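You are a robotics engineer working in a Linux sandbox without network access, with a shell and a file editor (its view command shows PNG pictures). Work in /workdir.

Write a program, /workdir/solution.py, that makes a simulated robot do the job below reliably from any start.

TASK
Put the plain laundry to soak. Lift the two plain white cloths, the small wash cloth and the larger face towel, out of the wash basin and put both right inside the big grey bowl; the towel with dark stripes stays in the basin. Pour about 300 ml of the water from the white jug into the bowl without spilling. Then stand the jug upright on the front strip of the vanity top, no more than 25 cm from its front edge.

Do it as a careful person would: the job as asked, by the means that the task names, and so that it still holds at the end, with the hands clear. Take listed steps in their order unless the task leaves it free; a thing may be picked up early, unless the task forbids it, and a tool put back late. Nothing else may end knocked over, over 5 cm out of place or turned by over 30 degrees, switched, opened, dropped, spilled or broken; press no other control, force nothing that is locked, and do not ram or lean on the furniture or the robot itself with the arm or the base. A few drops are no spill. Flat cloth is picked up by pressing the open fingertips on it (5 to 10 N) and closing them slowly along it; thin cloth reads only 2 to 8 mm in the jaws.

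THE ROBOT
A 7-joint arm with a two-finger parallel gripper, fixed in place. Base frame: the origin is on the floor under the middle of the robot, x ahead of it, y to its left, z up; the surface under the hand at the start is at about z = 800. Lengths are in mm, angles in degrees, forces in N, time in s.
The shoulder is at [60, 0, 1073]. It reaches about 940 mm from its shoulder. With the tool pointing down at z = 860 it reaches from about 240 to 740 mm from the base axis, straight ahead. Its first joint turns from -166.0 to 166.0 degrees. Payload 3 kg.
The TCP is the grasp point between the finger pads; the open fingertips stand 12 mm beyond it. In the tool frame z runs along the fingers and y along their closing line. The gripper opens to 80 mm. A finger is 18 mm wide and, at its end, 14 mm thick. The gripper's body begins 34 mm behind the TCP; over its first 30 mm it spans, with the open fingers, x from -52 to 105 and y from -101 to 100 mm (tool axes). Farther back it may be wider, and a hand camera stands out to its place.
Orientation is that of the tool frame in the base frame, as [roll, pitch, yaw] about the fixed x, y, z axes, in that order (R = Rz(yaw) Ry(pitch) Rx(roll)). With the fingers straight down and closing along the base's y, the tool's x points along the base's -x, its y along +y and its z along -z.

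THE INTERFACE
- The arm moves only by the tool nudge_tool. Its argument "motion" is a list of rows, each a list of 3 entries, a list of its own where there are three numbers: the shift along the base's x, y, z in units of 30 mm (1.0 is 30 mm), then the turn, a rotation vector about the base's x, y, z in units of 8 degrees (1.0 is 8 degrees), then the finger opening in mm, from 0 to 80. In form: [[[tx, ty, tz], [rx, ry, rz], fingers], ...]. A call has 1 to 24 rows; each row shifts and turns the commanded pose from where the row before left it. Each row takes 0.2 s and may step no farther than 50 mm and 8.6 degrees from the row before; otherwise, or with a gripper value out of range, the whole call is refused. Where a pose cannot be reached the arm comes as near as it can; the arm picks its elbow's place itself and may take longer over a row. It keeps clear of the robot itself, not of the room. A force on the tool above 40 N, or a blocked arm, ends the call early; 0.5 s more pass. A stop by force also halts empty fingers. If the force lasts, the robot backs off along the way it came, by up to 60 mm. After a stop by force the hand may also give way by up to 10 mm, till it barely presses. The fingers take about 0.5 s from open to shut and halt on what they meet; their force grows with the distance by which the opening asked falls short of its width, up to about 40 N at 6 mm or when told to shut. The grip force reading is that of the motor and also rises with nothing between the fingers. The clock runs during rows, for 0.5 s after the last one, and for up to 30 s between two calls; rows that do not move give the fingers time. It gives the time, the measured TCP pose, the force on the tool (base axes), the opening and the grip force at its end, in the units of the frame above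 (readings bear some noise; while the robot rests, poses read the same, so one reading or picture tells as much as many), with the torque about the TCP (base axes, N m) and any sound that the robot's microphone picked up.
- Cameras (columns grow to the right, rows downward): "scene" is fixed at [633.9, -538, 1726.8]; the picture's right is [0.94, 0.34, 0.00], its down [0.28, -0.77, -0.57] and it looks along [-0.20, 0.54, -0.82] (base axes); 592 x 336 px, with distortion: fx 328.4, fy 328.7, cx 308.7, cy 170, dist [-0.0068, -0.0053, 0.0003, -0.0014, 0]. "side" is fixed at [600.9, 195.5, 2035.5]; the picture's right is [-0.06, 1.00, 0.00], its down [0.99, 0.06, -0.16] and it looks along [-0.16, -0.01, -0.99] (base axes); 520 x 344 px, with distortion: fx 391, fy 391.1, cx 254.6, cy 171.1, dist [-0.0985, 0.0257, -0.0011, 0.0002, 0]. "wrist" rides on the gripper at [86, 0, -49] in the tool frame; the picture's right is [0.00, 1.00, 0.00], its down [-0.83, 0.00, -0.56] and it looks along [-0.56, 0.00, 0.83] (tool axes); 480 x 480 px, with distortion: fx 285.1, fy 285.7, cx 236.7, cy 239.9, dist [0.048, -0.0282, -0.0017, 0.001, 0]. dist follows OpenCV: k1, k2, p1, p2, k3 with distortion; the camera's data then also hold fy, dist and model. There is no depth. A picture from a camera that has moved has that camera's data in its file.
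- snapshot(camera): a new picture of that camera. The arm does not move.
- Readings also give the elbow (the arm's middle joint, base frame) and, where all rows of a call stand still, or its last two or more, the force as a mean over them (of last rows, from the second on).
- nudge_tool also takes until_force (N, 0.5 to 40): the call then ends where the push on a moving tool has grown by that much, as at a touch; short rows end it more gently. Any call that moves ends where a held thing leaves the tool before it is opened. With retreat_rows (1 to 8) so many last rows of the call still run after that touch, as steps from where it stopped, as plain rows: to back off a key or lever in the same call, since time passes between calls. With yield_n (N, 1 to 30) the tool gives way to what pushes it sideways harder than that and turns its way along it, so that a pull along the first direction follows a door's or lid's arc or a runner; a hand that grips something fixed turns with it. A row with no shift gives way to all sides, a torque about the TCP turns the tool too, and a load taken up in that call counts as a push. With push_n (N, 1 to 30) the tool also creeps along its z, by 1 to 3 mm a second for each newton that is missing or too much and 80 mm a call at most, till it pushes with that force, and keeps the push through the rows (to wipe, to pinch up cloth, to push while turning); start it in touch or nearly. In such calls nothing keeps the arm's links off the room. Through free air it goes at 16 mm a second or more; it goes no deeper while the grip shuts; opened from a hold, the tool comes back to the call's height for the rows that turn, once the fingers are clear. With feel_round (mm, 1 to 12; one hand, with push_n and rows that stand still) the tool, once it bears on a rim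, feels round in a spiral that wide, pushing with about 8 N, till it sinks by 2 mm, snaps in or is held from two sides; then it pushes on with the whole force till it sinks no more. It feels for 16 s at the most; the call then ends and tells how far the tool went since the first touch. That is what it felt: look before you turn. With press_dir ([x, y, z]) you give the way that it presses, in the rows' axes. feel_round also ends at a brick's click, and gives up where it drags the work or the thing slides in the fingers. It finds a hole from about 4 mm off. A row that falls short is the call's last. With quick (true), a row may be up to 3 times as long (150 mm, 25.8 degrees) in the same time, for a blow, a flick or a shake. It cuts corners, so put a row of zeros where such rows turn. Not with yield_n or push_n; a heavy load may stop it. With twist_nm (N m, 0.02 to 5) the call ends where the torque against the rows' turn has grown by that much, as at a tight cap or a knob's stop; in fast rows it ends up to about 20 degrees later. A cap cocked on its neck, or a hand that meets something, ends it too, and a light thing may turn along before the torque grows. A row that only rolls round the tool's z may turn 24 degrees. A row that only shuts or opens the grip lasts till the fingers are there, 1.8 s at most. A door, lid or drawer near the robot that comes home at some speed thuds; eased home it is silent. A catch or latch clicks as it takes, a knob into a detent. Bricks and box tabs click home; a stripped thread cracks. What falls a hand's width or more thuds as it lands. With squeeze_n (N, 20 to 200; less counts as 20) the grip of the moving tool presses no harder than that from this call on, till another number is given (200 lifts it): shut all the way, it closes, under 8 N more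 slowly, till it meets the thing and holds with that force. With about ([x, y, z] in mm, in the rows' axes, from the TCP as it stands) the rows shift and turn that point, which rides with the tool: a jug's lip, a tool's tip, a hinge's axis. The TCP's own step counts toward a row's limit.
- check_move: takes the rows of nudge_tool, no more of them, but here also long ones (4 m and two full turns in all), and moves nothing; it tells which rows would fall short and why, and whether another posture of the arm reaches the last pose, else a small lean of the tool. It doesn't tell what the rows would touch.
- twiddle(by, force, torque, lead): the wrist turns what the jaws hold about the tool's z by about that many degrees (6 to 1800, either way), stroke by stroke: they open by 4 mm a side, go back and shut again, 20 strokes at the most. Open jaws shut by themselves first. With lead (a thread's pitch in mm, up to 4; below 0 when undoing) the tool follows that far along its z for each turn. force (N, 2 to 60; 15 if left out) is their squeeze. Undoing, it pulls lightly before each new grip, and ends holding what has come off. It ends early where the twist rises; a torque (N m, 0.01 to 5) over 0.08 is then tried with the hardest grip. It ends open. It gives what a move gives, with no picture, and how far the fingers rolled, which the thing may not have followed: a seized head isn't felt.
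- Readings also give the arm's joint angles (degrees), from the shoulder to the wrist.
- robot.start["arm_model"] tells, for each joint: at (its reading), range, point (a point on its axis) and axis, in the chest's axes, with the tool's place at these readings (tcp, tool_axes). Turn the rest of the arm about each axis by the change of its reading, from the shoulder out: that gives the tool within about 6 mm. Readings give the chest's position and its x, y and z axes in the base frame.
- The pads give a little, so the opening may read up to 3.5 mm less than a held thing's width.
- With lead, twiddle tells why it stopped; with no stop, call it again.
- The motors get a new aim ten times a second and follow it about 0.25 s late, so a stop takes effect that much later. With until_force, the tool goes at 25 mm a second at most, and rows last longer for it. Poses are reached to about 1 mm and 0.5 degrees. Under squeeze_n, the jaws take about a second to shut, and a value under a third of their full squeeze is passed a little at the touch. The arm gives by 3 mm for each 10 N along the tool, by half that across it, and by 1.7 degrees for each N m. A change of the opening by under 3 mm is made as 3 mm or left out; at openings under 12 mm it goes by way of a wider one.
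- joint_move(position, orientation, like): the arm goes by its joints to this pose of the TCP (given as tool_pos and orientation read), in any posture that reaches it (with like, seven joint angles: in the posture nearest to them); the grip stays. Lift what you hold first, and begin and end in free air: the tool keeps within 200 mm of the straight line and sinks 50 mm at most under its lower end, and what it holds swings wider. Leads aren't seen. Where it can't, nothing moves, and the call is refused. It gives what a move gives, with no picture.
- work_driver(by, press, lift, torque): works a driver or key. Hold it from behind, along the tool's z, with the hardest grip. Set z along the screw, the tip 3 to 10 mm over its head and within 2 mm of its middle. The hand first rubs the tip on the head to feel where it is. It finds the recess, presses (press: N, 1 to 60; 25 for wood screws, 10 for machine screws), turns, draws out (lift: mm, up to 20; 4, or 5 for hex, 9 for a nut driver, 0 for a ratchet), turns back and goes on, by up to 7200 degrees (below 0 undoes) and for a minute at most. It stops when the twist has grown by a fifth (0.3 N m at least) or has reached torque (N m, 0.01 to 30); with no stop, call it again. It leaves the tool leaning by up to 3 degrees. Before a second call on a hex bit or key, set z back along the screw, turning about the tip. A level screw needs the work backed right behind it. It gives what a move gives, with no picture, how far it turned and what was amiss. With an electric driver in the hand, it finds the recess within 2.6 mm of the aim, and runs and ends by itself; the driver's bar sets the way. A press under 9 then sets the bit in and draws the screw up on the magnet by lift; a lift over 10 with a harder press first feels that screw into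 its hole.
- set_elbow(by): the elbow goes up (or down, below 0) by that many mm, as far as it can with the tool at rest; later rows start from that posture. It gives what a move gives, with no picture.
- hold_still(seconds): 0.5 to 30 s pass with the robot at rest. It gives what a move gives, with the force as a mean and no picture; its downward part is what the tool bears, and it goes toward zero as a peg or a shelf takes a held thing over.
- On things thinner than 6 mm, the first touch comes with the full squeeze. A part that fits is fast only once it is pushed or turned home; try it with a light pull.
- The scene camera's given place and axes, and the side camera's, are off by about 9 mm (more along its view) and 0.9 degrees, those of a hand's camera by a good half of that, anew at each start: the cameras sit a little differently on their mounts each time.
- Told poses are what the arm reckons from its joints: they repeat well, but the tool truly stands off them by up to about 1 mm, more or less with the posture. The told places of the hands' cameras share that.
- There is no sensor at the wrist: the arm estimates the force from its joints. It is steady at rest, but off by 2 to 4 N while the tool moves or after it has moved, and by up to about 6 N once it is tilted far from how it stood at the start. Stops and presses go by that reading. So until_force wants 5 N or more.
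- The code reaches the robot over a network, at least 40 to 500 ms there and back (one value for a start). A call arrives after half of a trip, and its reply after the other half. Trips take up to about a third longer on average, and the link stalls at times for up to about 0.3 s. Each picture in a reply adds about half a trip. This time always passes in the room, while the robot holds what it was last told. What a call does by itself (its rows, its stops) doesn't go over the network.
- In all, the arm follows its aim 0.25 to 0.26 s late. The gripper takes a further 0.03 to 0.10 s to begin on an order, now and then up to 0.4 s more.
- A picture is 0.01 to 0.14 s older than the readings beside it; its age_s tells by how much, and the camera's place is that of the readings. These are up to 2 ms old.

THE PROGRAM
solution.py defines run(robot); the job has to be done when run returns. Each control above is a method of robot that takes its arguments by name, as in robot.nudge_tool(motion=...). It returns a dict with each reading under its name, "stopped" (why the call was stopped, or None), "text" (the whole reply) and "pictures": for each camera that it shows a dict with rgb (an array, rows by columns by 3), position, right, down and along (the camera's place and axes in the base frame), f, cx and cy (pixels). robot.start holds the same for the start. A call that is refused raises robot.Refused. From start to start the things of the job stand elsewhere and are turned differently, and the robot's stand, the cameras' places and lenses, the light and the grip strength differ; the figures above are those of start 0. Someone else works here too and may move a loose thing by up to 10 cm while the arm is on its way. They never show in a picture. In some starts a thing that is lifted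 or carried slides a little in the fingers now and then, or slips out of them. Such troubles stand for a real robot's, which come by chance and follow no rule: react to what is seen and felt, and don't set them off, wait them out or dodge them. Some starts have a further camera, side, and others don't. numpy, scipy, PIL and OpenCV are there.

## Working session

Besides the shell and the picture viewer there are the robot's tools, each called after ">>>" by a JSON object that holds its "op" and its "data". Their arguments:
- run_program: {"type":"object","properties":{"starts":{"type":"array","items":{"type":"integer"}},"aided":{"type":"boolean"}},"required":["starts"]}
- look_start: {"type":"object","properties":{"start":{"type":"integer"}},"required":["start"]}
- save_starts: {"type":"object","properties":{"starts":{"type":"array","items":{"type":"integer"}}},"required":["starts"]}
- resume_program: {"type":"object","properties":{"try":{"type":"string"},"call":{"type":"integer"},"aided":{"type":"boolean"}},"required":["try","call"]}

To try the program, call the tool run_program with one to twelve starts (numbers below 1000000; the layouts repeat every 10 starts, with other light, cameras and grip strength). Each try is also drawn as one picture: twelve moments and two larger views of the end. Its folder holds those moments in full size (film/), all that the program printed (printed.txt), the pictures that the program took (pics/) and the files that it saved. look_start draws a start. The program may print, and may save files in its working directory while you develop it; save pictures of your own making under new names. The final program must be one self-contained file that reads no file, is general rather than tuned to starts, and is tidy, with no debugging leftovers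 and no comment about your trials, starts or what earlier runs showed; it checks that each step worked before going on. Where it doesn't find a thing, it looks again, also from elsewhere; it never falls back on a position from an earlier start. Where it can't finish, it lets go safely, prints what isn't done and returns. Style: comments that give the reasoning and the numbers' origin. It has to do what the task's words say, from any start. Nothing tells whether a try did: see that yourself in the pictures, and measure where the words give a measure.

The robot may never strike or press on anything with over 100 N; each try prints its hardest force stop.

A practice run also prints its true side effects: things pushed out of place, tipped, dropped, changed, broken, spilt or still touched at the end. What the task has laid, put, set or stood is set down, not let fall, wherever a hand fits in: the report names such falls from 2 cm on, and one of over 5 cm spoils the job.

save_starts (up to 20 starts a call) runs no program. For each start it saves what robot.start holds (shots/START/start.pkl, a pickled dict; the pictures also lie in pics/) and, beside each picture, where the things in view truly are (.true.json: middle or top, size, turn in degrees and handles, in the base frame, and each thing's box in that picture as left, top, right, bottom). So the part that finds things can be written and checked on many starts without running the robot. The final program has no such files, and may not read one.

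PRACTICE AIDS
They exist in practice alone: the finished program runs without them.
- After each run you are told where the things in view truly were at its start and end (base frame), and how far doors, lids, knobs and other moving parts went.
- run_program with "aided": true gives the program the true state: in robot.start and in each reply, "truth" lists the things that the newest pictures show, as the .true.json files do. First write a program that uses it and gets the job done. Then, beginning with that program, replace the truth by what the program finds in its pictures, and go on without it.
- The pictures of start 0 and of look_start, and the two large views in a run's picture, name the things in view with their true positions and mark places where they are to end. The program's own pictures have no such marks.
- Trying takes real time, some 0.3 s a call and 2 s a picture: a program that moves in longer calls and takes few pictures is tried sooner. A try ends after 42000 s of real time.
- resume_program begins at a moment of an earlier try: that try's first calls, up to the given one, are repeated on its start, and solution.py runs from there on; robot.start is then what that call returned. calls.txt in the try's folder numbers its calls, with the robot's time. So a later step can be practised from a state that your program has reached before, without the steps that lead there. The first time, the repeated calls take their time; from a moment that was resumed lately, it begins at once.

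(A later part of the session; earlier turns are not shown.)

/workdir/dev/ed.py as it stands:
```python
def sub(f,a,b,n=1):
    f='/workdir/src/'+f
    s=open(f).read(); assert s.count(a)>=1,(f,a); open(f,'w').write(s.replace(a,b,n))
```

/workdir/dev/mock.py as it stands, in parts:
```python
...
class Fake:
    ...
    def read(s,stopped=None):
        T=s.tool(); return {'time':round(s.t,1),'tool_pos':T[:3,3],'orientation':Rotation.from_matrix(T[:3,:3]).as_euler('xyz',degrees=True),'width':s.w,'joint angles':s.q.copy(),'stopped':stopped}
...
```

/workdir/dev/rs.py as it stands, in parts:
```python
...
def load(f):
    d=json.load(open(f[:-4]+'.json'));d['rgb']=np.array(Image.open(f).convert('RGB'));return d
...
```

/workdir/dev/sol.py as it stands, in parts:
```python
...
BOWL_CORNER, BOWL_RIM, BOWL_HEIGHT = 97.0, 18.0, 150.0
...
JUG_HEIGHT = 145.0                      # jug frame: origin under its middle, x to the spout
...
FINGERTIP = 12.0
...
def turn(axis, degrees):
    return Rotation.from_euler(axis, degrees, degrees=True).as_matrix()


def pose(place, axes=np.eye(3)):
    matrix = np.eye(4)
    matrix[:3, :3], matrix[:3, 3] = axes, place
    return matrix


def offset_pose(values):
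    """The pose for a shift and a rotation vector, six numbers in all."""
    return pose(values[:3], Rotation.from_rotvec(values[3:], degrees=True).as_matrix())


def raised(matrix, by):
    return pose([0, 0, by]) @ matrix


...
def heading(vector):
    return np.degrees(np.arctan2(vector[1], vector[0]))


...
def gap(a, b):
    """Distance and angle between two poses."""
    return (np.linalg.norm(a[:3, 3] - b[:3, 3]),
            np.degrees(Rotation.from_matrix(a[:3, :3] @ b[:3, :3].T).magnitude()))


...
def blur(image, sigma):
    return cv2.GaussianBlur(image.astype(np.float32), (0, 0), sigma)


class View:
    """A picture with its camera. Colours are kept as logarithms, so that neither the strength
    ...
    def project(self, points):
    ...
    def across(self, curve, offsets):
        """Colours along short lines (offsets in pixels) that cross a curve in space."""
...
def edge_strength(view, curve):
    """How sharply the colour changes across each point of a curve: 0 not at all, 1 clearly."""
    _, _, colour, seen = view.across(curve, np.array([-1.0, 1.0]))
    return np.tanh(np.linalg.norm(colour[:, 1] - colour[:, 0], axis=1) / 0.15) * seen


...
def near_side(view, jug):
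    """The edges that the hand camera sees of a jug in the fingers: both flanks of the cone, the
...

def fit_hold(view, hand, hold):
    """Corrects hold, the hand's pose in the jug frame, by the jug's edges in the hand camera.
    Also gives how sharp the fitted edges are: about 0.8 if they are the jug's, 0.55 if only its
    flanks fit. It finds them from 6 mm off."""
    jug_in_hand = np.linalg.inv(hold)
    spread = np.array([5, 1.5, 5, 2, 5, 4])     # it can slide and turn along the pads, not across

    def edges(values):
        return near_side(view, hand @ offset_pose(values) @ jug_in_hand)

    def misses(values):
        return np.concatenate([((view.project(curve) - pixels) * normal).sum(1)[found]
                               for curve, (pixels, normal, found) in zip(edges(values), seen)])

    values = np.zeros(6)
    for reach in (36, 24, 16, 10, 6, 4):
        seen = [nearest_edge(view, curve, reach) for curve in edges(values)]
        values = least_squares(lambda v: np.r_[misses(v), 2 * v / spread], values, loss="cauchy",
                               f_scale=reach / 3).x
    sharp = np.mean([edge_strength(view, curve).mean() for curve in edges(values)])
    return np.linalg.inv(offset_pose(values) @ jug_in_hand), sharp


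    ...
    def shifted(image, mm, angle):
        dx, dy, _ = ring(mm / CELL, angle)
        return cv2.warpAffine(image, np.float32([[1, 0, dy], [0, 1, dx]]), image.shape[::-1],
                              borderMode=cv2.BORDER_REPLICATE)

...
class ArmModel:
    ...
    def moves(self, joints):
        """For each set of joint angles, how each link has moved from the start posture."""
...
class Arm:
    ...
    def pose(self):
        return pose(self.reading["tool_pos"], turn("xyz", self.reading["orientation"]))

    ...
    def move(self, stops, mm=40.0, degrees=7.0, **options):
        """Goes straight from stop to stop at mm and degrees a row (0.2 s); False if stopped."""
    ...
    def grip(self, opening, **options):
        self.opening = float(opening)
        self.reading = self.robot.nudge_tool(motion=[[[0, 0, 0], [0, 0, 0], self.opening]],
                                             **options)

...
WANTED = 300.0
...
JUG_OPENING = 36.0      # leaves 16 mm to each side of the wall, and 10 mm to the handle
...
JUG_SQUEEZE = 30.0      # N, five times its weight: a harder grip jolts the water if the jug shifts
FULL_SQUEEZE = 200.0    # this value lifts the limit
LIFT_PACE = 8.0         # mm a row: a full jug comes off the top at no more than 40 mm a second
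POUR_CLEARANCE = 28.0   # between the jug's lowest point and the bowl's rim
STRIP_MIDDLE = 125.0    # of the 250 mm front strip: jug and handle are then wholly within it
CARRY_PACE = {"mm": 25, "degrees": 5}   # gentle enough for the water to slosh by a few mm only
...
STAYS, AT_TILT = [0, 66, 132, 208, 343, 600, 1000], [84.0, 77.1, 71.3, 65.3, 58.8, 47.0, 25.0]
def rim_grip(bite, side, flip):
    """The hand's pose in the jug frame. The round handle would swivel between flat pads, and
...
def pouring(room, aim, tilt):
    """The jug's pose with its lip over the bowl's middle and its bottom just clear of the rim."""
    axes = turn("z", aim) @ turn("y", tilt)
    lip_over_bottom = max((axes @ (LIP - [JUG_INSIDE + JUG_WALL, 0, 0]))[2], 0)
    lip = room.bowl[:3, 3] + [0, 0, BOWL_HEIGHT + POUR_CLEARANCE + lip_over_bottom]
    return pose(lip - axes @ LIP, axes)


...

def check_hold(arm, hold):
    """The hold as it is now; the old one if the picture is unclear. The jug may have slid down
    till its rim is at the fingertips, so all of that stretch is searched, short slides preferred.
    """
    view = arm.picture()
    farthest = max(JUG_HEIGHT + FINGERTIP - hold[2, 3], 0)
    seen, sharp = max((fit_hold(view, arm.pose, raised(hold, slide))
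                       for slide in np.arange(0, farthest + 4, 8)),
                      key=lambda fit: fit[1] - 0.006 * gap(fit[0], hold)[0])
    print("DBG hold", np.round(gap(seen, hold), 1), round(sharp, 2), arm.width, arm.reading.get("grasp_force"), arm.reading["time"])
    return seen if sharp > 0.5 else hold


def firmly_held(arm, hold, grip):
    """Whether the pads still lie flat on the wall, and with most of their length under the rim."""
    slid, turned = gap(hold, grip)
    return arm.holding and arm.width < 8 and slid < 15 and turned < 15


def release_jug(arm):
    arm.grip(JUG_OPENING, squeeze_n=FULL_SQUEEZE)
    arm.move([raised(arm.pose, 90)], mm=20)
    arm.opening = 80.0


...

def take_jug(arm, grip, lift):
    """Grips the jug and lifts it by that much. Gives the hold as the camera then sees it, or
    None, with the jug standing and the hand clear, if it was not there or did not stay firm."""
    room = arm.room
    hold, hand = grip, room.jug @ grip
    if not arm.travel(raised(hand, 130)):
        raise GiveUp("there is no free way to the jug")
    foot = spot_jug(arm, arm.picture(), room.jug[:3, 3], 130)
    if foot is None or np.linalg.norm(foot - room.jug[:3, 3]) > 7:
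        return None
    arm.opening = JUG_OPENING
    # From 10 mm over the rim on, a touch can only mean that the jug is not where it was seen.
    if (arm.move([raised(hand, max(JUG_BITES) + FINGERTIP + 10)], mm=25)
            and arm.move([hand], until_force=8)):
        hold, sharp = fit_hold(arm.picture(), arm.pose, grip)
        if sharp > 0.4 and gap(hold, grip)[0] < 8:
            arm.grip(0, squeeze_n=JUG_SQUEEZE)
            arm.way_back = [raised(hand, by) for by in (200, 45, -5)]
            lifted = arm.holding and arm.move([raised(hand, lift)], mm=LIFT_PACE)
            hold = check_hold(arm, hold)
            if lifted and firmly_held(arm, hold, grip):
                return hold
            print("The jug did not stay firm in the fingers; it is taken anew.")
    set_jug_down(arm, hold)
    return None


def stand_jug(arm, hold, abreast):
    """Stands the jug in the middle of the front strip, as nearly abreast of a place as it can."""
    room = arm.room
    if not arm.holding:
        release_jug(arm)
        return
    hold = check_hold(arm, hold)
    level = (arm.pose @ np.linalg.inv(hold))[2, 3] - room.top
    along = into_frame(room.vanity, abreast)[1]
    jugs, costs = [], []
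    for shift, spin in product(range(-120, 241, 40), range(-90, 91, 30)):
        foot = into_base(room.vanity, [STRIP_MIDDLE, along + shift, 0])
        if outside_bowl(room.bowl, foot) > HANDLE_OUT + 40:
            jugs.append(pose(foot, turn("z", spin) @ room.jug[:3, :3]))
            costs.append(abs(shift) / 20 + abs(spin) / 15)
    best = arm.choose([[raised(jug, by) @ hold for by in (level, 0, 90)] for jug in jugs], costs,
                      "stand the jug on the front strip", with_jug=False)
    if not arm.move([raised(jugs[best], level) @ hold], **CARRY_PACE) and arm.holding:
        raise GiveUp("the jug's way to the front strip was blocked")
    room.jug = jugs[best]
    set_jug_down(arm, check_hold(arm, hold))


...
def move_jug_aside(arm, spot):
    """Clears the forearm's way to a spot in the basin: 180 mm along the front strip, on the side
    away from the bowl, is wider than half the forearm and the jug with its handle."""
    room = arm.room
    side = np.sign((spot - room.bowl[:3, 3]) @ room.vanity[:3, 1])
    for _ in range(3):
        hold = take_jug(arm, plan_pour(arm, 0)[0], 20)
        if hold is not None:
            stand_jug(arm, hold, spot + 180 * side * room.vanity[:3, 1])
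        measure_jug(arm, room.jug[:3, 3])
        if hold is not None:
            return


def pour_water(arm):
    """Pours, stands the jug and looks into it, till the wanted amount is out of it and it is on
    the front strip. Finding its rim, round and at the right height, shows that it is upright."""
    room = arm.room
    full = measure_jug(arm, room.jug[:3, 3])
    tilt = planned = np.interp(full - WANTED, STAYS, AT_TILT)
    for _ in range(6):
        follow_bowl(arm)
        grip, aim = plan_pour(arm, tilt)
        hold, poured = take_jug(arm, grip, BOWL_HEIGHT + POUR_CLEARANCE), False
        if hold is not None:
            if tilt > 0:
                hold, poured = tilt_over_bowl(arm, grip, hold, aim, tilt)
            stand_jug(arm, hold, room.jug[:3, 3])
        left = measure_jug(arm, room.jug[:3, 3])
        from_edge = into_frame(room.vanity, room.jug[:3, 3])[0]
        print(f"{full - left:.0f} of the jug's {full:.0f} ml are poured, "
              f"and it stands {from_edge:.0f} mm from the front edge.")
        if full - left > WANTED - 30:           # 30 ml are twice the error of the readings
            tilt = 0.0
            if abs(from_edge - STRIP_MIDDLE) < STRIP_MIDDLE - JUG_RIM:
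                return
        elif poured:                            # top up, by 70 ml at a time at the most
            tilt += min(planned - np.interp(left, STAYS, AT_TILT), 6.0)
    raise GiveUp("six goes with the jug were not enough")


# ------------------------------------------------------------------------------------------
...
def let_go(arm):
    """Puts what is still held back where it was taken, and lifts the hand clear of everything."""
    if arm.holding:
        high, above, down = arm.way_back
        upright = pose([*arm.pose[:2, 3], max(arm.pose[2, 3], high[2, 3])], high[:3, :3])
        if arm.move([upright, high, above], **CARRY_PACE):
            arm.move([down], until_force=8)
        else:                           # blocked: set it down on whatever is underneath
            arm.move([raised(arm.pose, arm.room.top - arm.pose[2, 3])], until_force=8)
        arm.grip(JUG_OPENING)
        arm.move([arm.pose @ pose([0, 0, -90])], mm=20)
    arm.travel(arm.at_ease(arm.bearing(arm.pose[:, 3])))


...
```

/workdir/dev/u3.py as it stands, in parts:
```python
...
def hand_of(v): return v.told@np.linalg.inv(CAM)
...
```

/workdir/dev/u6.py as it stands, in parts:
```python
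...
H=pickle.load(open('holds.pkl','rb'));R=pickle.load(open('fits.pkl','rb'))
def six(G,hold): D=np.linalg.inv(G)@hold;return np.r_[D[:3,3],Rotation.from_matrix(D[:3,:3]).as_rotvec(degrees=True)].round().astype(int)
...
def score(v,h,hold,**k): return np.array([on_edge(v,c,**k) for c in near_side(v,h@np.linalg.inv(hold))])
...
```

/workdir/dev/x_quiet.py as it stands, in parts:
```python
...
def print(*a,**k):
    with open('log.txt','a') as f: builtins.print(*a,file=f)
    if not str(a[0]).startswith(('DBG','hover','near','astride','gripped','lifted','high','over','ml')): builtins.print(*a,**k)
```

```bash
cd /workdir/dev && cat > e43.py <<'E'
from ed import sub
sub('b_vision.py','''def fit_hold(view, hand, hold):
    """Corrects hold, the hand's pose in the jug frame, by the jug's edges in the hand camera.
    Also gives how sharp the fitted edges are: about 0.8 if they are the jug's, 0.55 if only its
    flanks fit. It finds them from 6 mm off."""
''','''def share_on_edge(view, curve):
    """How much of a curve lies within 2 pixels of the clearest edge that is within 10 of it.
    Smoothing along the curve lets a faint edge stand out from the grain."""
    offsets = np.arange(-11, 11.01, 0.5)
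    _, _, colour, seen = view.across(ndimage.zoom(curve, (4, 1), order=1), offsets)
    colour = ndimage.gaussian_filter1d(colour, 4.0, axis=0)
    miss = offsets[2:-2][np.linalg.norm(colour[:, 4:] - colour[:, :-4], axis=-1).argmax(1)]
    return (np.exp(-(miss / 2) ** 2 / 2) * seen).sum() / max(seen.sum(), len(seen) / 2)


def likely_holds(view, hand, hold):
    """The three best rough guesses at a hold that has shifted. Between the pads, the wall can
    slide round, slide down till its rim is at the fingertips, swivel, and pry them a little apart.
    Half a step of the search moves the jug's edges by about 5 pixels, which the blur bridges."""
    dy, dx = np.gradient(blur(view.log, 1.0) - blur(view.log, 3.0), axis=(0, 1))    # no shading
    doubled = (dx + 1j * dy) ** 2                                                   # see edge_field
    field = doubled.sum(-1) / (abs(doubled).sum(-1) + 0.008 ** 2)
    field = blur(np.dstack([field.real, field.imag]), 3.0)
    slides = np.array([[pose([0, 0, down], turn("z", around)) for around in range(-18, 19, 3)]
                       for down in np.arange(-8, max(JUG_HEIGHT + FINGERTIP - hold[2, 3], 0), 2)])
    turns = np.array([[offset_pose([0, 0, 0, pry, swivel, 0]) for pry in np.linspace(-9, 9, 5)]
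                      for swivel in range(-36, 37, 3)])
    holds = slides[:, :, None, None] @ hold @ turns
    shifts = hand @ np.linalg.inv(holds.reshape(-1, 4, 4)) @ hold @ np.linalg.inv(hand)
    scores = np.zeros(holds.shape[:4])
    for curve in near_side(view, hand @ np.linalg.inv(hold)):
        pixels = view.project(curve[::2] @ shifts[:, :3, :3].swapaxes(1, 2) + shifts[:, None, :3, 3])
        along = np.exp(2j * np.angle(np.gradient(pixels @ [1, 1j], axis=1)))
        found = cv2.remap(field, pixels.astype(np.float32).reshape(len(holds), -1, 2), None,
                          cv2.INTER_LINEAR).reshape(pixels.shape) @ [1, -1j]
        scores -= (found * along).real.mean(1).reshape(scores.shape)
    peaks = scores == ndimage.maximum_filter(scores, 3)
    return holds[peaks][np.argsort(-scores[peaks])[:3]]


def fit_hold(view, hand, hold):
    """Corrects hold, the hand's pose in the jug frame, by the jug's edges in the hand camera.
    Also gives how much of the fit lies on edges: 0.5 to 0.85 if they are the jug's, and about
    0.25 by chance. It finds them from 4 mm off."""
''')
sub('b_vision.py','''    sharp = np.mean([edge_strength(view, curve).mean() for curve in edges(values)])
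    return np.linalg.inv(offset_pose(values) @ jug_in_hand), sharp
''','''    share = np.mean([share_on_edge(view, curve) for curve in edges(values)])
    return np.linalg.inv(offset_pose(values) @ jug_in_hand), share
''')
s=open('/workdir/src/g_water.py').read()
a=s.index('def check_hold');b=s.index('def firmly_held')
s=s[:a]+'''def check_hold(arm, hold):
    """The hold as it is now, small shifts preferred; the old one if the picture is unclear."""
    view = arm.picture()
    seen, share = max((fit_hold(view, arm.pose, guess)
                       for guess in [hold, *likely_holds(view, arm.pose, hold)]),
                      key=lambda fit: fit[1] - 0.003 * sum(gap(fit[0], hold)))
    print("DBG hold", np.round(gap(seen, hold), 1), round(share, 2), arm.width, arm.reading.get("grasp_force"), arm.reading["time"])
    return seen if share > 0.45 else hold


def check_astride(arm, hold):
    """The hold that the open fingers would get; None unless the jug stands as expected."""
    seen, share = fit_hold(arm.picture(), arm.pose, hold)
    print("DBG astride", np.round(gap(seen, hold), 1), round(share, 2), arm.reading["time"])
    return seen if share > 0.4 and max(gap(seen, hold)) < 8 else None


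'''+s[b:]
a=s.index('def release_jug');b=s.index('def take_jug')
s=s[:a]+'''def ease_open(arm):
    """Opens in two stages: a pad that leaves it at full speed can take a light jug along."""
    for opening in (12.0, JUG_OPENING):
        if arm.opening < opening:
            arm.grip(opening)


def set_jug_down(arm, hold):
    """Lowers the jug to its place, feels its way on till the top bears it, and lets go. Before
    the hand rises, the camera has to show that the jug has not gone along with a finger."""
    for _ in range(3):
        if not arm.holding:
            break
        stand = arm.room.jug @ hold
        if arm.move([raised(stand, 15)], mm=20, degrees=5):
            arm.move([raised(stand, -40)], mm=3, until_force=7)
            print("DBG down", round(arm.pose[2, 3] - stand[2, 3], 1), arm.reading.get("wrist_force"), arm.reading["stopped"])
        ease_open(arm)
        if check_astride(arm, hold) is None:
            print("The jug has not come free of the fingers; it is set down anew.")
            arm.grip(0, squeeze_n=JUG_SQUEEZE)
            hold = check_hold(arm, hold)
    ease_open(arm)
    arm.move([raised(arm.pose, 90)], mm=20, squeeze_n=FULL_SQUEEZE)
    arm.opening = 80.0


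'''+s[b:]
open('/workdir/src/g_water.py','w').write(s)
g='g_water.py'
sub(g,'''        hold, sharp = fit_hold(arm.picture(), arm.pose, grip)
        if sharp > 0.4 and gap(hold, grip)[0] < 8:
''','''        hold = check_astride(arm, grip)
        if hold is not None:
''')
sub(g,'''def stand_jug(arm, hold, abreast):
    """Stands the jug in the middle of the front strip, as nearly abreast of a place as it can."""
    room = arm.room
    if not arm.holding:
        release_jug(arm)
        return
    hold = check_hold(arm, hold)
    level = (arm.pose @ np.linalg.inv(hold))[2, 3] - room.top
''','''def stand_jug(arm, hold, level, abreast):
    """Carries the jug at a level over the top, and stands it in the middle of the front strip,
    as nearly abreast of a place as it can."""
    room = arm.room
    if not arm.holding:
        set_jug_down(arm, hold)
        return
    # If it has slid in the fingers, it is first brought upright and back up to that level.
    hold = check_hold(arm, hold)
    hanging = arm.pose @ np.linalg.inv(hold)
    upright = pose([*hanging[:2, 3], room.top + level], turn("z", heading(hanging[:, 0]))) @ hold
''')
sub(g,'''    if not arm.move([raised(jugs[best], level) @ hold], **CARRY_PACE) and arm.holding:''','''    if not arm.move([upright, raised(jugs[best], level) @ hold], **CARRY_PACE) and arm.holding:''')
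sub(g,'stand_jug(arm, hold, spot + 180','stand_jug(arm, hold, 20, spot + 180')
sub(g,'stand_jug(arm, hold, room.jug[:3, 3])','stand_jug(arm, hold, OVER_BOWL, room.jug[:3, 3])')
sub(g,'POUR_CLEARANCE = 28.0   # between the jug\'s lowest point and the bowl\'s rim','OVER_BOWL = BOWL_HEIGHT + 28.0      # the jug\'s lowest point keeps this high to clear the bowl')
sub(g,'BOWL_HEIGHT + POUR_CLEARANCE','OVER_BOWL',9)
sub(g,'tilt = planned = np.interp(full - WANTED, STAYS, AT_TILT)','tilt, more = np.interp(full - WANTED, STAYS, AT_TILT), 1.0')
sub(g,'''        elif poured:                            # top up, by 70 ml at a time at the most
            tilt += min(planned - np.interp(left, STAYS, AT_TILT), 6.0)
''','''        elif poured:
            # A short pour need not mean that the gauge is off, and too much cannot be taken back.
            # So the first top-up goes just one degree (12 ml) farther, and each next twice that.
            tilt, more = tilt + more, min(2 * more, 4.0)
''')
sub('h_run.py','        arm.grip(JUG_OPENING)\n','        ease_open(arm)\n')
E
python e43.py && cd .. && cat src/*.py dev/x_dbg.py > dev/sol.py && bash dev/build.sh && grep -n "POUR_CLEARANCE\|release_jug\|squeeze_n" solution.py; cd dev; cat > u8.py <<'E'
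from u6 import *
sol.print=lambda *a,**k:None
class A:
    width=4;reading={'time':0}
    def __init__(s,f,m): s.v=View(load(f),m);s.pose=hand_of(s.v)
    def picture(s): return s.v
def chain(items):
    out=[];hold=None
    for (f,g,k,m),fits in items:
        a=A(f,m);G=rim_grip(*g);sc=[score(a.v,a.pose,x[1])[:,0].mean() for x in fits];ref=fits[int(np.argmax(sc))][1]
        t=time.process_time()
        if k=='astride':
            hold=check_astride(a,G)
            if hold is None: out.append(f+' ASTRIDE REFUSED');hold=G
            bad=[check_astride(a,G@offset_pose(o)) is not None for o in([0,15,0,0,0,0],[0,-15,0,0,0,0],[0,15,0,-6,0,0],[0,-15,0,6,0,0])]
            if any(bad): out.append(f'{f} shifted accepted {bad}')
            continue
        hold=check_hold(a,G if k=='extra' else hold);t=time.process_time()-t
        if max(gap(hold,ref))>4 or gap(ref,G)[0]>15: out.append(f'{f[14:26]} {f[-13:-10]} ref {max(sc):.2f} {six(G,ref)} new {six(G,hold)} {t:.1f}s')
    return out
if __name__=='__main__':
    import multiprocessing as mp,itertools
    groups=[list(x) for _,x in itertools.groupby(zip(H,R),lambda a:os.path.dirname(a[0][0]))]
    with mp.Pool() as p:
        for o in p.imap(chain,groups):
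            for l in o: print(l)
    m=H[-1][3];G=rim_grip(24,1,1);hold=check_hold(A('/workdir/runs/048_start131/pics/119_wrist.png',m),G);print(hold.round(4).tolist())
    sol.print=print
    for f in('049_start131/pics/125','049_start131/pics/127','050_start131/pics/123'): print(f,check_astride(A(f'/workdir/runs/{f}_wrist.png',m),hold) is not None)
E
time python u8.py
```

```text
solution.py: 462: 101
used once: ['INTER_CUBIC', 'INTER_LINEAR', 'INTER_NEAREST', 'TM_CCORR']
1570 lines ['            with suppress(self.robot.Refused):      # then it is tried again at the next look', '    # From 10 mm over the rim on, a touch can only mean that the jug is not where it was seen.']
1407:            arm.grip(0, squeeze_n=JUG_SQUEEZE)
1410:    arm.move([raised(arm.pose, 90)], mm=20, squeeze_n=FULL_SQUEEZE)
1430:            arm.grip(0, squeeze_n=JUG_SQUEEZE)
1477:    arm.grip(0, squeeze_n=FULL_SQUEEZE)         # tilted, the jug's weight twists it on the pads
/workdir/runs/018_start101/pics/094_wrist.png shifted accepted [False, True, False, False]
018_start102 134 ref 0.53 [ 1 -1 -7  0  1 -3] new [-1 -1  1  0  1 -1] 1.1s
/workdir/runs/018_start103/pics/098_wrist.png shifted accepted [True, True, False, False]
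/workdir/runs/018_start103/pics/117_wrist.png shifted accepted [True, True, False, False]
/workdir/runs/018_start105/pics/089_wrist.png shifted accepted [False, True, False, False]
/workdir/runs/018_start105/pics/107_wrist.png shifted accepted [False, True, True, True]
/workdir/runs/018_start105/pics/125_wrist.png shifted accepted [False, True, False, False]
/workdir/runs/018_start107/pics/117_wrist.png shifted accepted [True, False, False, False]
/workdir/runs/018_start108/pics/109_wrist.png shifted accepted [False, True, False, False]
031_start102 038 ref 0.59 [ -1  -1 -31   0   4   0] new [ 1  0  0  1  0 -1] 1.0s
/workdir/runs/031_start103/pics/035_wrist.png shifted accepted [True, True, False, False]
/workdir/runs/031_start105/pics/033_wrist.png shifted accepted [False, True, False, False]
/workdir/runs/031_start23/pics/035_wrist.png shifted accepted [True, False, False, False]
/workdir/runs/031_start70/pics/033_wrist.png shifted accepted [False, True, False, False]
/workdir/runs/031_start74/pics/035_wrist.png shifted accepted [True, False, False, False]
/workdir/runs/031_start78/pics/034_wrist.png shifted accepted [False, True, False, False]
/workdir/runs/031_start79/pics/035_wrist.png shifted accepted [True, False, False, False]
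032_start100 040 ref 0.84 [  0  -1 -28  -9   0  -1] new [  0  -1 -28  -9   0  -1] 1.1s
032_start102 056 ref 0.62 [ 1 -1 -7  1  1 -1] new [ 1  0 -1  1  0 -1] 1.1s
/workdir/runs/032_start23/pics/035_wrist.png shifted accepted [True, False, False, False]
/workdir/runs/033_start23/pics/035_wrist.png shifted accepted [True, False, False, False]
033_start23/ 039 ref 0.76 [  0   1 -26   9   0   0] new [  0   1 -26   9   0   0] 1.1s
/workdir/runs/033_start23/pics/056_wrist.png shifted accepted [True, True, False, False]
/workdir/runs/033_start71/pics/037_wrist.png shifted accepted [False, True, False, False]
033_start77/ 040 ref 0.65 [  0   0 -21   1   0  -2] new [  0   0 -21   1   0  -2] 1.1s
/workdir/runs/033_start78/pics/036_wrist.png shifted accepted [False, True, False, False]
/workdir/runs/034_start23/pics/029_wrist.png shifted accepted [True, True, False, False]
/workdir/runs/035_start110/pics/094_wrist.png shifted accepted [False, True, False, False]
/workdir/runs/035_start111/pics/094_wrist.png shifted accepted [False, True, False, False]
/workdir/runs/035_start113/pics/097_wrist.png shifted accepted [True, True, False, False]
/workdir/runs/035_start115/pics/092_wrist.png shifted accepted [False, True, False, False]
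/workdir/runs/035_start118/pics/093_wrist.png shifted accepted [False, True, False, False]
/workdir/runs/035_start119/pics/093_wrist.png shifted accepted [True, False, False, False]
/workdir/runs/036_start120/pics/121_wrist.png shifted accepted [False, True, False, False]
/workdir/runs/036_start121/pics/125_wrist.png shifted accepted [False, True, False, False]
/workdir/runs/036_start123/pics/094_wrist.png shifted accepted [True, False, False, False]
/workdir/runs/036_start125/pics/095_wrist.png shifted accepted [True, True, False, False]
/workdir/runs/036_start127/pics/114_wrist.png shifted accepted [True, False, False, False]
/workdir/runs/036_start128/pics/121_wrist.png shifted accepted [False, True, False, False]
/workdir/runs/036_start129/pics/124_wrist.png shifted accepted [True, False, False, False]
036_start129 139 ref 0.75 [ 0  0 -7  1  1 -1] new [ 0  0 -2  0  0  0] 1.2s
/workdir/runs/043_start130/pics/100_wrist.png shifted accepted [False, True, False, False]
043_start130 116 ref 0.68 [  5   0 -21  -2  22   6] new [  4  -1 -20  -2  22   6] 1.1s
043_start130 119 ref 0.68 [  5   0 -22  -2  22   6] new [  5   0 -23  -2  22   6] 0.9s
/workdir/runs/043_start131/pics/097_wrist.png shifted accepted [False, True, False, False]
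/workdir/runs/043_start131/pics/132_wrist.png shifted accepted [False, True, False, False]
/workdir/runs/043_start133/pics/105_wrist.png shifted accepted [True, True, False, False]
/workdir/runs/043_start135/pics/096_wrist.png shifted accepted [False, True, False, False]
/workdir/runs/043_start138/pics/095_wrist.png shifted accepted [True, True, False, False]
/workdir/runs/043_start139/pics/101_wrist.png shifted accepted [True, False, True, True]
045_start130 117 ref 0.82 [  5   0 -21  -1  22   6] new [  4  -1 -20  -1  22   7] 1.1s
045_start130 120 ref 0.82 [  5   0 -22   0  22   6] new [  5  -1 -21  -1  22   6] 1.0s
048_start131 117 ref 0.56 [ 11   1 -15  -1  -4   7] new [  7   0 -26  -1   0  10] 1.1s
048_start131 119 ref 0.81 [  7   0 -26  -3   0  10] new [  8   0 -26  -3   0  10] 1.1s
049_start131 123 ref 0.84 [  7   0 -26  -2   0  10] new [  7   0 -26  -2   0  10] 1.1s
049_start131 125 ref 0.85 [  7  -3 -26  -3   0  10] new [  8  -3 -26  -3   0  10] 1.1s
049_start131 127 ref 0.85 [  8  -3 -26  -2   0  10] new [  8  -3 -26  -2   0  10] 1.2s
049_start131 129 ref 0.51 [  6 -10 -49 -14  34  32] new [ 8  0  7 -3  2  7] 1.2s
050_start131 123 ref 0.50 [  4  10   1  15  43 -19] new [-14   1 -26  -9   5 -13] 1.3s
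[[-0.2019, 0.9747, 0.096, -56.4409], [0.9792, 0.199, 0.0391, -14.5325], [0.0191, 0.1019, -0.9946, 146.9786], [0.0, 0.0, 0.0, 1.0]]
DBG astride [3.  0.1] 0.85 0
049_start131/pics/125 True
DBG astride [2.8 0.2] 0.85 0
049_start131/pics/127 True
DBG astride [5.2 8. ] 0.42 0
050_start131/pics/123 True
real	3m37.995s
user	6m48.733s
sys	0m8.041s
```

```bash
cd /workdir/dev && cat > e44.py <<'E'
from ed import sub
g='g_water.py'
s=open('/workdir/src/'+g).read()
a=s.index('def check_astride');b=s.index('def firmly_held')
open('/workdir/src/'+g,'w').write(s[:a]+s[b:])
sub(g,'''        hold = check_astride(arm, grip)
        if hold is not None:
''','''        hold, share = fit_hold(arm.picture(), arm.pose, grip)
        if share > 0.4 and gap(hold, grip)[0] < 8:
''')
sub(g,'''def set_jug_down(arm, hold):
    """Lowers the jug to its place, feels its way on till the top bears it, and lets go. Before
    the hand rises, the camera has to show that the jug has not gone along with a finger."""
''','''def release_jug(arm, hold):
    """Opens the fingers, and tells whether the jug stayed as it stood. Settling moves it by
    3 mm and leaves its edges as clear as they were; going along with a finger moves it by 16."""
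    hold, before = fit_hold(arm.picture(), arm.pose, hold)
    ease_open(arm)
    seen, after = fit_hold(arm.picture(), arm.pose, hold)
    print("DBG release", np.round(gap(seen, hold), 1), round(before, 2), round(after, 2), arm.reading["time"])
    return after > 0.75 * before and gap(seen, hold)[0] < 8


def set_jug_down(arm, hold):
    """Lowers the jug to its place, feels its way on till the top bears it, and lets go."""
''')
sub(g,'''        ease_open(arm)
        if check_astride(arm, hold) is None:
''','''        if not release_jug(arm, hold):
''')
sub('b_vision.py','''    shifts = hand @ np.linalg.inv(holds.reshape(-1, 4, 4)) @ hold @ np.linalg.inv(hand)
''','''    moves = hand @ np.linalg.inv(holds.reshape(-1, 4, 4)) @ hold @ np.linalg.inv(hand)
''')
sub('b_vision.py','shifts[:, :3, :3].swapaxes(1, 2) + shifts[:, None, :3, 3]','moves[:, :3, :3].swapaxes(1, 2) + moves[:, None, :3, 3]')
E
python e44.py && cd .. && cat src/*.py dev/x_dbg.py > dev/sol.py && bash dev/build.sh && cd dev && cat > u9.py <<'E'
from u6 import *
def one(r):
    f,g,k,m=r;v=View(load(f),m);h=hand_of(v);hold,b=fit_hold(v,h,rim_grip(*g));o=[]
    for off in([0,15,0,0,0,0],[0,-15,0,0,0,0],[0,15,0,-6,0,0],[0,-15,0,6,0,0],[0,3,0,-1,0,0],[0,-3,0,1,0,0],[3,2,-1,1,1.5,0],[-3,-2,1,-1,-1.5,0],[0,5,0,2,0,0],[0,0,0,0,0,0]):
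        H0=hold@offset_pose(off);s,a=fit_hold(v,h,H0);o.append(a/b if gap(s,H0)[0]<8 else 0)
    return o
if __name__=='__main__':
    import multiprocessing as mp
    with mp.Pool() as p: r=np.array(p.map(one,[x for x in H if x[2]=='astride']))
    print(len(r));print('accepted',(r>0.75).sum(0),(r>0.7).sum(0));print(np.percentile(r,[0,5,50,95,100],axis=0))
    m=H[-1][3];hold=np.array([[-0.2019, 0.9747, 0.096, -56.4409], [0.9792, 0.199, 0.0391, -14.5325], [0.0191, 0.1019, -0.9946, 146.9786], [0.0, 0.0, 0.0, 1.0]])
    for f in('049_start131/pics/123','049_start131/pics/127','050_start131/pics/123'):
        v=View(load(f'/workdir/runs/{f}_wrist.png'),m);print(f,fit_hold(v,hand_of(v),hold)[1])
E
time python u9.py
```

```text
used once: ['INTER_CUBIC', 'INTER_LINEAR', 'INTER_NEAREST', 'TM_CCORR']
1571 lines ['            with suppress(self.robot.Refused):      # then it is tried again at the next look', '    # From 10 mm over the rim on, a touch can only mean that the jug is not where it was seen.']
76
accepted [ 0  0  0  0 76 76 76 76 76 76] [ 0  0  0  0 76 76 76 76 76 76]
[[0.   0.   0.   0.   0.83 0.91 0.83 0.9  0.91 0.96]
 [0.   0.   0.   0.   0.98 0.96 0.98 0.97 0.99 0.99]
 [0.49 0.47 0.   0.3  1.   1.   1.   1.   1.   1.  ]
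 [0.63 0.61 0.57 0.53 1.02 1.01 1.02 1.   1.01 1.  ]
 [0.66 0.67 0.66 0.59 1.04 1.11 1.05 1.08 1.05 1.03]]
049_start131/pics/123 0.8365295737744998
049_start131/pics/127 0.8499203348753976
050_start131/pics/123 0.39508784237191513
real	1m25.254s
user	2m39.888s
sys	0m0.206s
```

```bash
cd /workdir && ls && ls dev && cat dev/build.sh && cat dev/mock.py
```

```text
dev
pics
runs
shots
solution.py
src
start0
view
b1.py
build.sh
c0.py
c1.py
c2.py
cache
e43.py
e44.py
ed.py
final_018.py
final_b.py
final_c.py
final_d.py
fits.pkl
h0.pkl
h1.py
h2.py
h3.py
h4.py
h5.py
h6.pkl
h6.py
holds.pkl
j1.py
j2.py
j3.py
j4.py
judge035.py
k1.py
kin0.py
lib0.py
m0.npy
mock.py
mont.py
mp.py
mp2.py
p1.py
pr.sh
probe_131.py
probe_lift.py
probe_open.py
probe_open2.py
probe_rel.py
probe_rel2.py
probe_rim.py
probe_slow.py
probe_t.py
r1.py
r2.py
r3.py
r4.py
replay.py
rs.py
s1.py
s2.py
s3.py
s4.py
s5.py
s6.py
s7.py
s8.py
s9.py
sol.py
sol_011.py
src_018
src_036
src_043
state.py
t1.py
t2.py
t3.py
t4.py
t5.py
truth.py
u1.py
u2.py
u3.py
u4.py
u5.py
u6.py
u7.pkl
u7.py
u8.py
u9.py
vis0.py
w1.py
w2.py
w3.py
w4.py
w5.py
w_110.pkl
w_111.pkl
w_112.pkl
w_113.pkl
w_114.pkl
w_115.pkl
w_116.pkl
w_117.pkl
w_118.pkl
w_119.pkl
x_collect.py
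x_dbg.py
x_drop.py
x_elbow.py
x_force.py
x_jug.py
x_jug2.py
x_laundry.py
x_quiet.py
x_rim.py
x_trace.py
cd /workdir
cat src/*.py | grep -v -E '^\s*(print\("DBG|debug_heap\()' > solution.py
awk 'length>100{print FILENAME": "FNR": "length}' solution.py
python -m pyflakes solution.py 2>/dev/null
python - <<'PY'
import ast,re
s=open('solution.py').read();t=ast.parse(s)
names=[n.name for n in ast.walk(t) if isinstance(n,(ast.FunctionDef,ast.ClassDef))]+re.findall(r'\b[A-Z][A-Z_]{2,}\b',s)
print('used once:',sorted({n for n in names if len(re.findall(r'\b'+n+r'\b',s))<2}))
import solution
print(len(s.splitlines()),'lines', re.findall(r'(?i).*\b(?:dbg|debug|trial|tries|tried|start \d|was seen|earlier)\b.*',s))
PY
"kinematic dry run: perception is replaced by the truth"
import os; os.environ['OMP_NUM_THREADS']='1'; os.environ['OPENBLAS_NUM_THREADS']='1'
import sys,copy,pickle,traceback; sys.path.insert(0,'/workdir/dev')
import sol; from sol import *
cv2.setNumThreads(1)
D=pickle.load(open('/workdir/runs/006_start0/basin.pkl','rb'))
_r=Room(); [setattr(_r,k,D[k]) for k in('top','bowl','jug','vanity')]
sol.print=lambda *a,**k:None
RealHeap=sol.Heap
H0=RealHeap([View(p,D['mount'],True) for p in D['pics'][5:]],_r,grid(BASIN_MIDDLE,BASIN_HALF+40,CELL),110)
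STARTS=[pickle.load(open(f'/workdir/shots/{s}/start.pkl','rb')) for s in range(10)]
class Fake:
    class Refused(Exception): pass
    def __init__(s,seed):
        g=s.g=np.random.default_rng(seed); s.start=STARTS[seed%10]; s.m=ArmModel(s.start)
        s.q=np.array(s.start['joint angles'],float); s.cmd=pose(s.start['tool_pos'],turn('xyz',s.start['orientation'])); s.t=0; s.w=80.
        yaw=g.uniform(-52,52); sh=np.array([g.uniform(-295,-185),g.uniform(-400,-150),g.uniform(263,283)])
        w=s.world=Room(); w.vanity=pose(s.m.points[0],turn('z',yaw))@pose(-sh); w.top=w.vanity[2,3]
        w.bowl=w.vanity@pose([178,-443,0],turn('z',90))
        if seed%4==3: w.bowl=w.vanity@pose([178+g.uniform(-30,40),-443+g.uniform(-90,60),0],turn('z',90+g.uniform(-20,20)))
        while True:
            j=[g.uniform(55,236),g.uniform(-170,120),0]; w.jug=w.vanity@pose(j,turn('z',g.uniform(-180,180)))
            if outside_bowl(w.bowl,w.jug[:3,3])>100: break
        s.desc='yaw %.0f sh %s jug %s %.0f'%(yaw,sh.round(),np.round(j),heading(w.jug[:,0])-yaw)
        s.held=None; s.cloths=0; s.ml=400; s.worst=99; s.spare=99; s.notes=[]; s.calls=0
    def read(s,stopped=None):
        T=s.tool(); return {'time':round(s.t,1),'tool_pos':T[:3,3],'orientation':Rotation.from_matrix(T[:3,:3]).as_euler('xyz',degrees=True),'width':s.w,'joint angles':s.q.copy(),'stopped':stopped}
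    def tool(s): return s.m.moves(s.q[None])[0,6]@s.m.tool
    def hold_still(s,seconds): s.t+=seconds; return s.read()
    def joint_move(s,position,orientation,like):
        s.cmd=pose(position,turn('xyz',orientation)); q=np.array(like,float)[None]
        for _ in range(40): q,miss=s.m.step(q,s.cmd[None])
        s.q=q[0]; s.t+=3; return s.read()
    def nudge_tool(s,motion,**k):
        assert 1<=len(motion)<=24; s.calls+=1
        for d,r,f in motion:
            assert np.linalg.norm(d)*30<=50 and np.linalg.norm(r)*8<=8.6,(d,r)
            s.cmd=pose(s.cmd[:3,3]+np.array(d)*30,Rotation.from_rotvec(np.array(r)*8,degrees=True).as_matrix()@s.cmd[:3,:3]); q=s.q[None]
            for _ in range(4): q,miss=s.m.step(q,s.cmd[None]); q=np.clip(q,s.m.range[:,0],s.m.range[:,1])
            s.q=q[0]; s.t+=0.2
            sp=np.minimum(s.q-s.m.range[:,0],s.m.range[:,1]-s.q)
            if sp.min()<s.spare: s.spare=sp.min(); s.sj=(sp.argmin()+1,round(s.t))
            if miss[0]>0.02: s.cmd=s.tool(); s.notes.append('short@%.0f'%s.t); return s.read('short')
            balls=s.m.carried(s.m.moves(q)[:,s.m.carriers],s.m.balls)
            gp=(s.world.distance(balls,not isinstance(s.held,np.ndarray))-s.m.radii).min()
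            if gp<s.worst: s.worst=gp; s.wt=s.t
            if isinstance(s.held,np.ndarray):
                s.world.jug=s.tool()@np.linalg.inv(s.held); s.ml=min(s.ml,np.interp(-np.degrees(np.arccos(min(s.world.jug[2,2],1))),np.negative(AT_TILT),STAYS))
                if f==0 and k.get('until_force') and s.world.jug[2,3]<s.world.top-1: return s.read('touch')
            if f==0 and s.held is None:
                s.held=np.linalg.inv(s.world.jug)@s.tool() if flat_distance(s.tool(),s.world.jug)<70 else 'cloth'; s.w=4.6
            elif f>0:
                if isinstance(s.held,str): s.cloths+=1
                elif s.held is not None: s.world.jug[2,3]=s.world.top
                s.held=None; s.w=f
        s.t+=0.8; return s.read()
    def snapshot(s,camera):
        s.t+=0.3; C=s.tool()@pose(CAMERA_PLACE,turn('y',-CAMERA_LEAN)@turn('z',90))
        return {'pictures':{camera:dict(rgb=np.zeros((8,8,3),np.uint8),position=C[:3,3],right=C[:3,0],down=C[:3,1],along=C[:3,2],f=285,cx=240,cy=240)}}
def one(seed):
    R=Fake(seed); w=R.world; out=[]
    sol.print=lambda *a,**k: out.append(' '.join(map(str,a)))
    sol.debug_heap=lambda *a:None
    sol.match_bowl=lambda v,m,r:(0.8,pose([*w.bowl[:2,3],m[2]],w.bowl[:3,:3]))
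    sol.match_jug=lambda v,m,*a,**k:(0.8-abs(m[2]-w.top)/1000,np.r_[w.jug[:2,3],m[2]])
    sol.match_front_edge=lambda v,b:(900,w.vanity@pose([0,into_frame(w.vanity,b[:3,3])[1],b[2,3]-w.top]))
    sol.match_basin=lambda v,e:(0.6,raised(w.vanity,e[2,3]-w.top))
    sol.fit_rim=lambda v,f,y,m,fr:(w.jug.copy(),np.ones(6)*1e-6,0.6)
    sol.jug_heading=lambda v,f:(0.7,heading(w.jug[:,0]))
    lv=np.arange(3,140,.1); sol.water_line=lambda v,j:np.interp(R.ml,[jug_volume(l) for l in lv],lv)
    sol.fit_hold=lambda v,hand,hold:(np.linalg.inv(w.jug)@R.tool(),0.8)
    class FH(RealHeap):
        def __init__(s,views,room,xy,highest):
            s.views,s.frame,s.xy=views,room.vanity,xy; bare=into_base(room.vanity,at_height(xy,vanity_height(xy))); x,y=xy[...,0],xy[...,1]
            if xy.shape==H0.xy.shape:
                th=H0.thick*(basin_radius(xy)<0.93)*(x>340)
                if R.cloths>=1: th=th*(y>-40)*(np.hypot(x-482,y-39)<135)
                if R.cloths==1: th=np.maximum(th,27*np.exp(-((x-505)/35)**2)*(abs(y+140)<100) if seed%2 else 55*np.exp(-(np.hypot(x-468,y+147)/50)**2))
            else: th=80*np.exp(-(np.linalg.norm((bare-w.bowl[:3,3])[...,:2],axis=-1)/55)**2)*(R.cloths>0)
            s.cloth=th>10; s.thick=th*s.cloth; s.top=at_height(bare[...,:2],room.ground(bare)+s.thick)
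        def stripes(s): return into_base(s.frame,[482,39,-76]) if s.xy.shape==H0.xy.shape else None
        def spots_over_rim(s,b): return []
    sol.Heap=FH
    pb=iter([seed%3>0,seed%6>0]*9); sol.pads_bare=lambda a:next(pb)
    look=Arm.look
    def lk(self,*a,**k):
        v=look(self,*a,**k)
        if v is None: R.notes.append('nolook%s@%.0f'%(np.round([a[1],*a[3:]]).astype(int).tolist(),R.t))
        return v
    Arm.look=lk
    try: sol.run(R); err=' / '.join(o for o in out if not o.startswith('DBG'))
    except Exception as e: err=traceback.format_exc()[-500:]
    Arm.look=look
    ok=R.cloths==2 and abs(R.ml-100)<10 and R.held is None and R.worst>4 and 'Not done' not in err and 'Traceback' not in err and 'Error' not in err
    return ok,seed,R.desc,'t %.0f gap %.0f@%.0f spare %.0f %s'%(R.t,R.worst,R.wt,R.spare,tuple(map(int,R.sj))),R.notes,err if not ok else '',out,R.t,R.spare
if __name__=='__main__':
    import multiprocessing as mp
    a,b=int(sys.argv[1]),int(sys.argv[2])
    with mp.Pool() as p: res=p.map(one,range(a,b),1)
    if b-a==1: print('\n'.join(res[0][6]))
    for r in [r for r in res if not r[0] or r[4] or b-a==1][:14]: print(*r[:4],r[4][:4],r[5])
    print(sum(r[0] for r in res),'of',len(res),'mean t',np.mean([r[7] for r in res]),'spare<1:',sum(r[8]<1 for r in res))
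```

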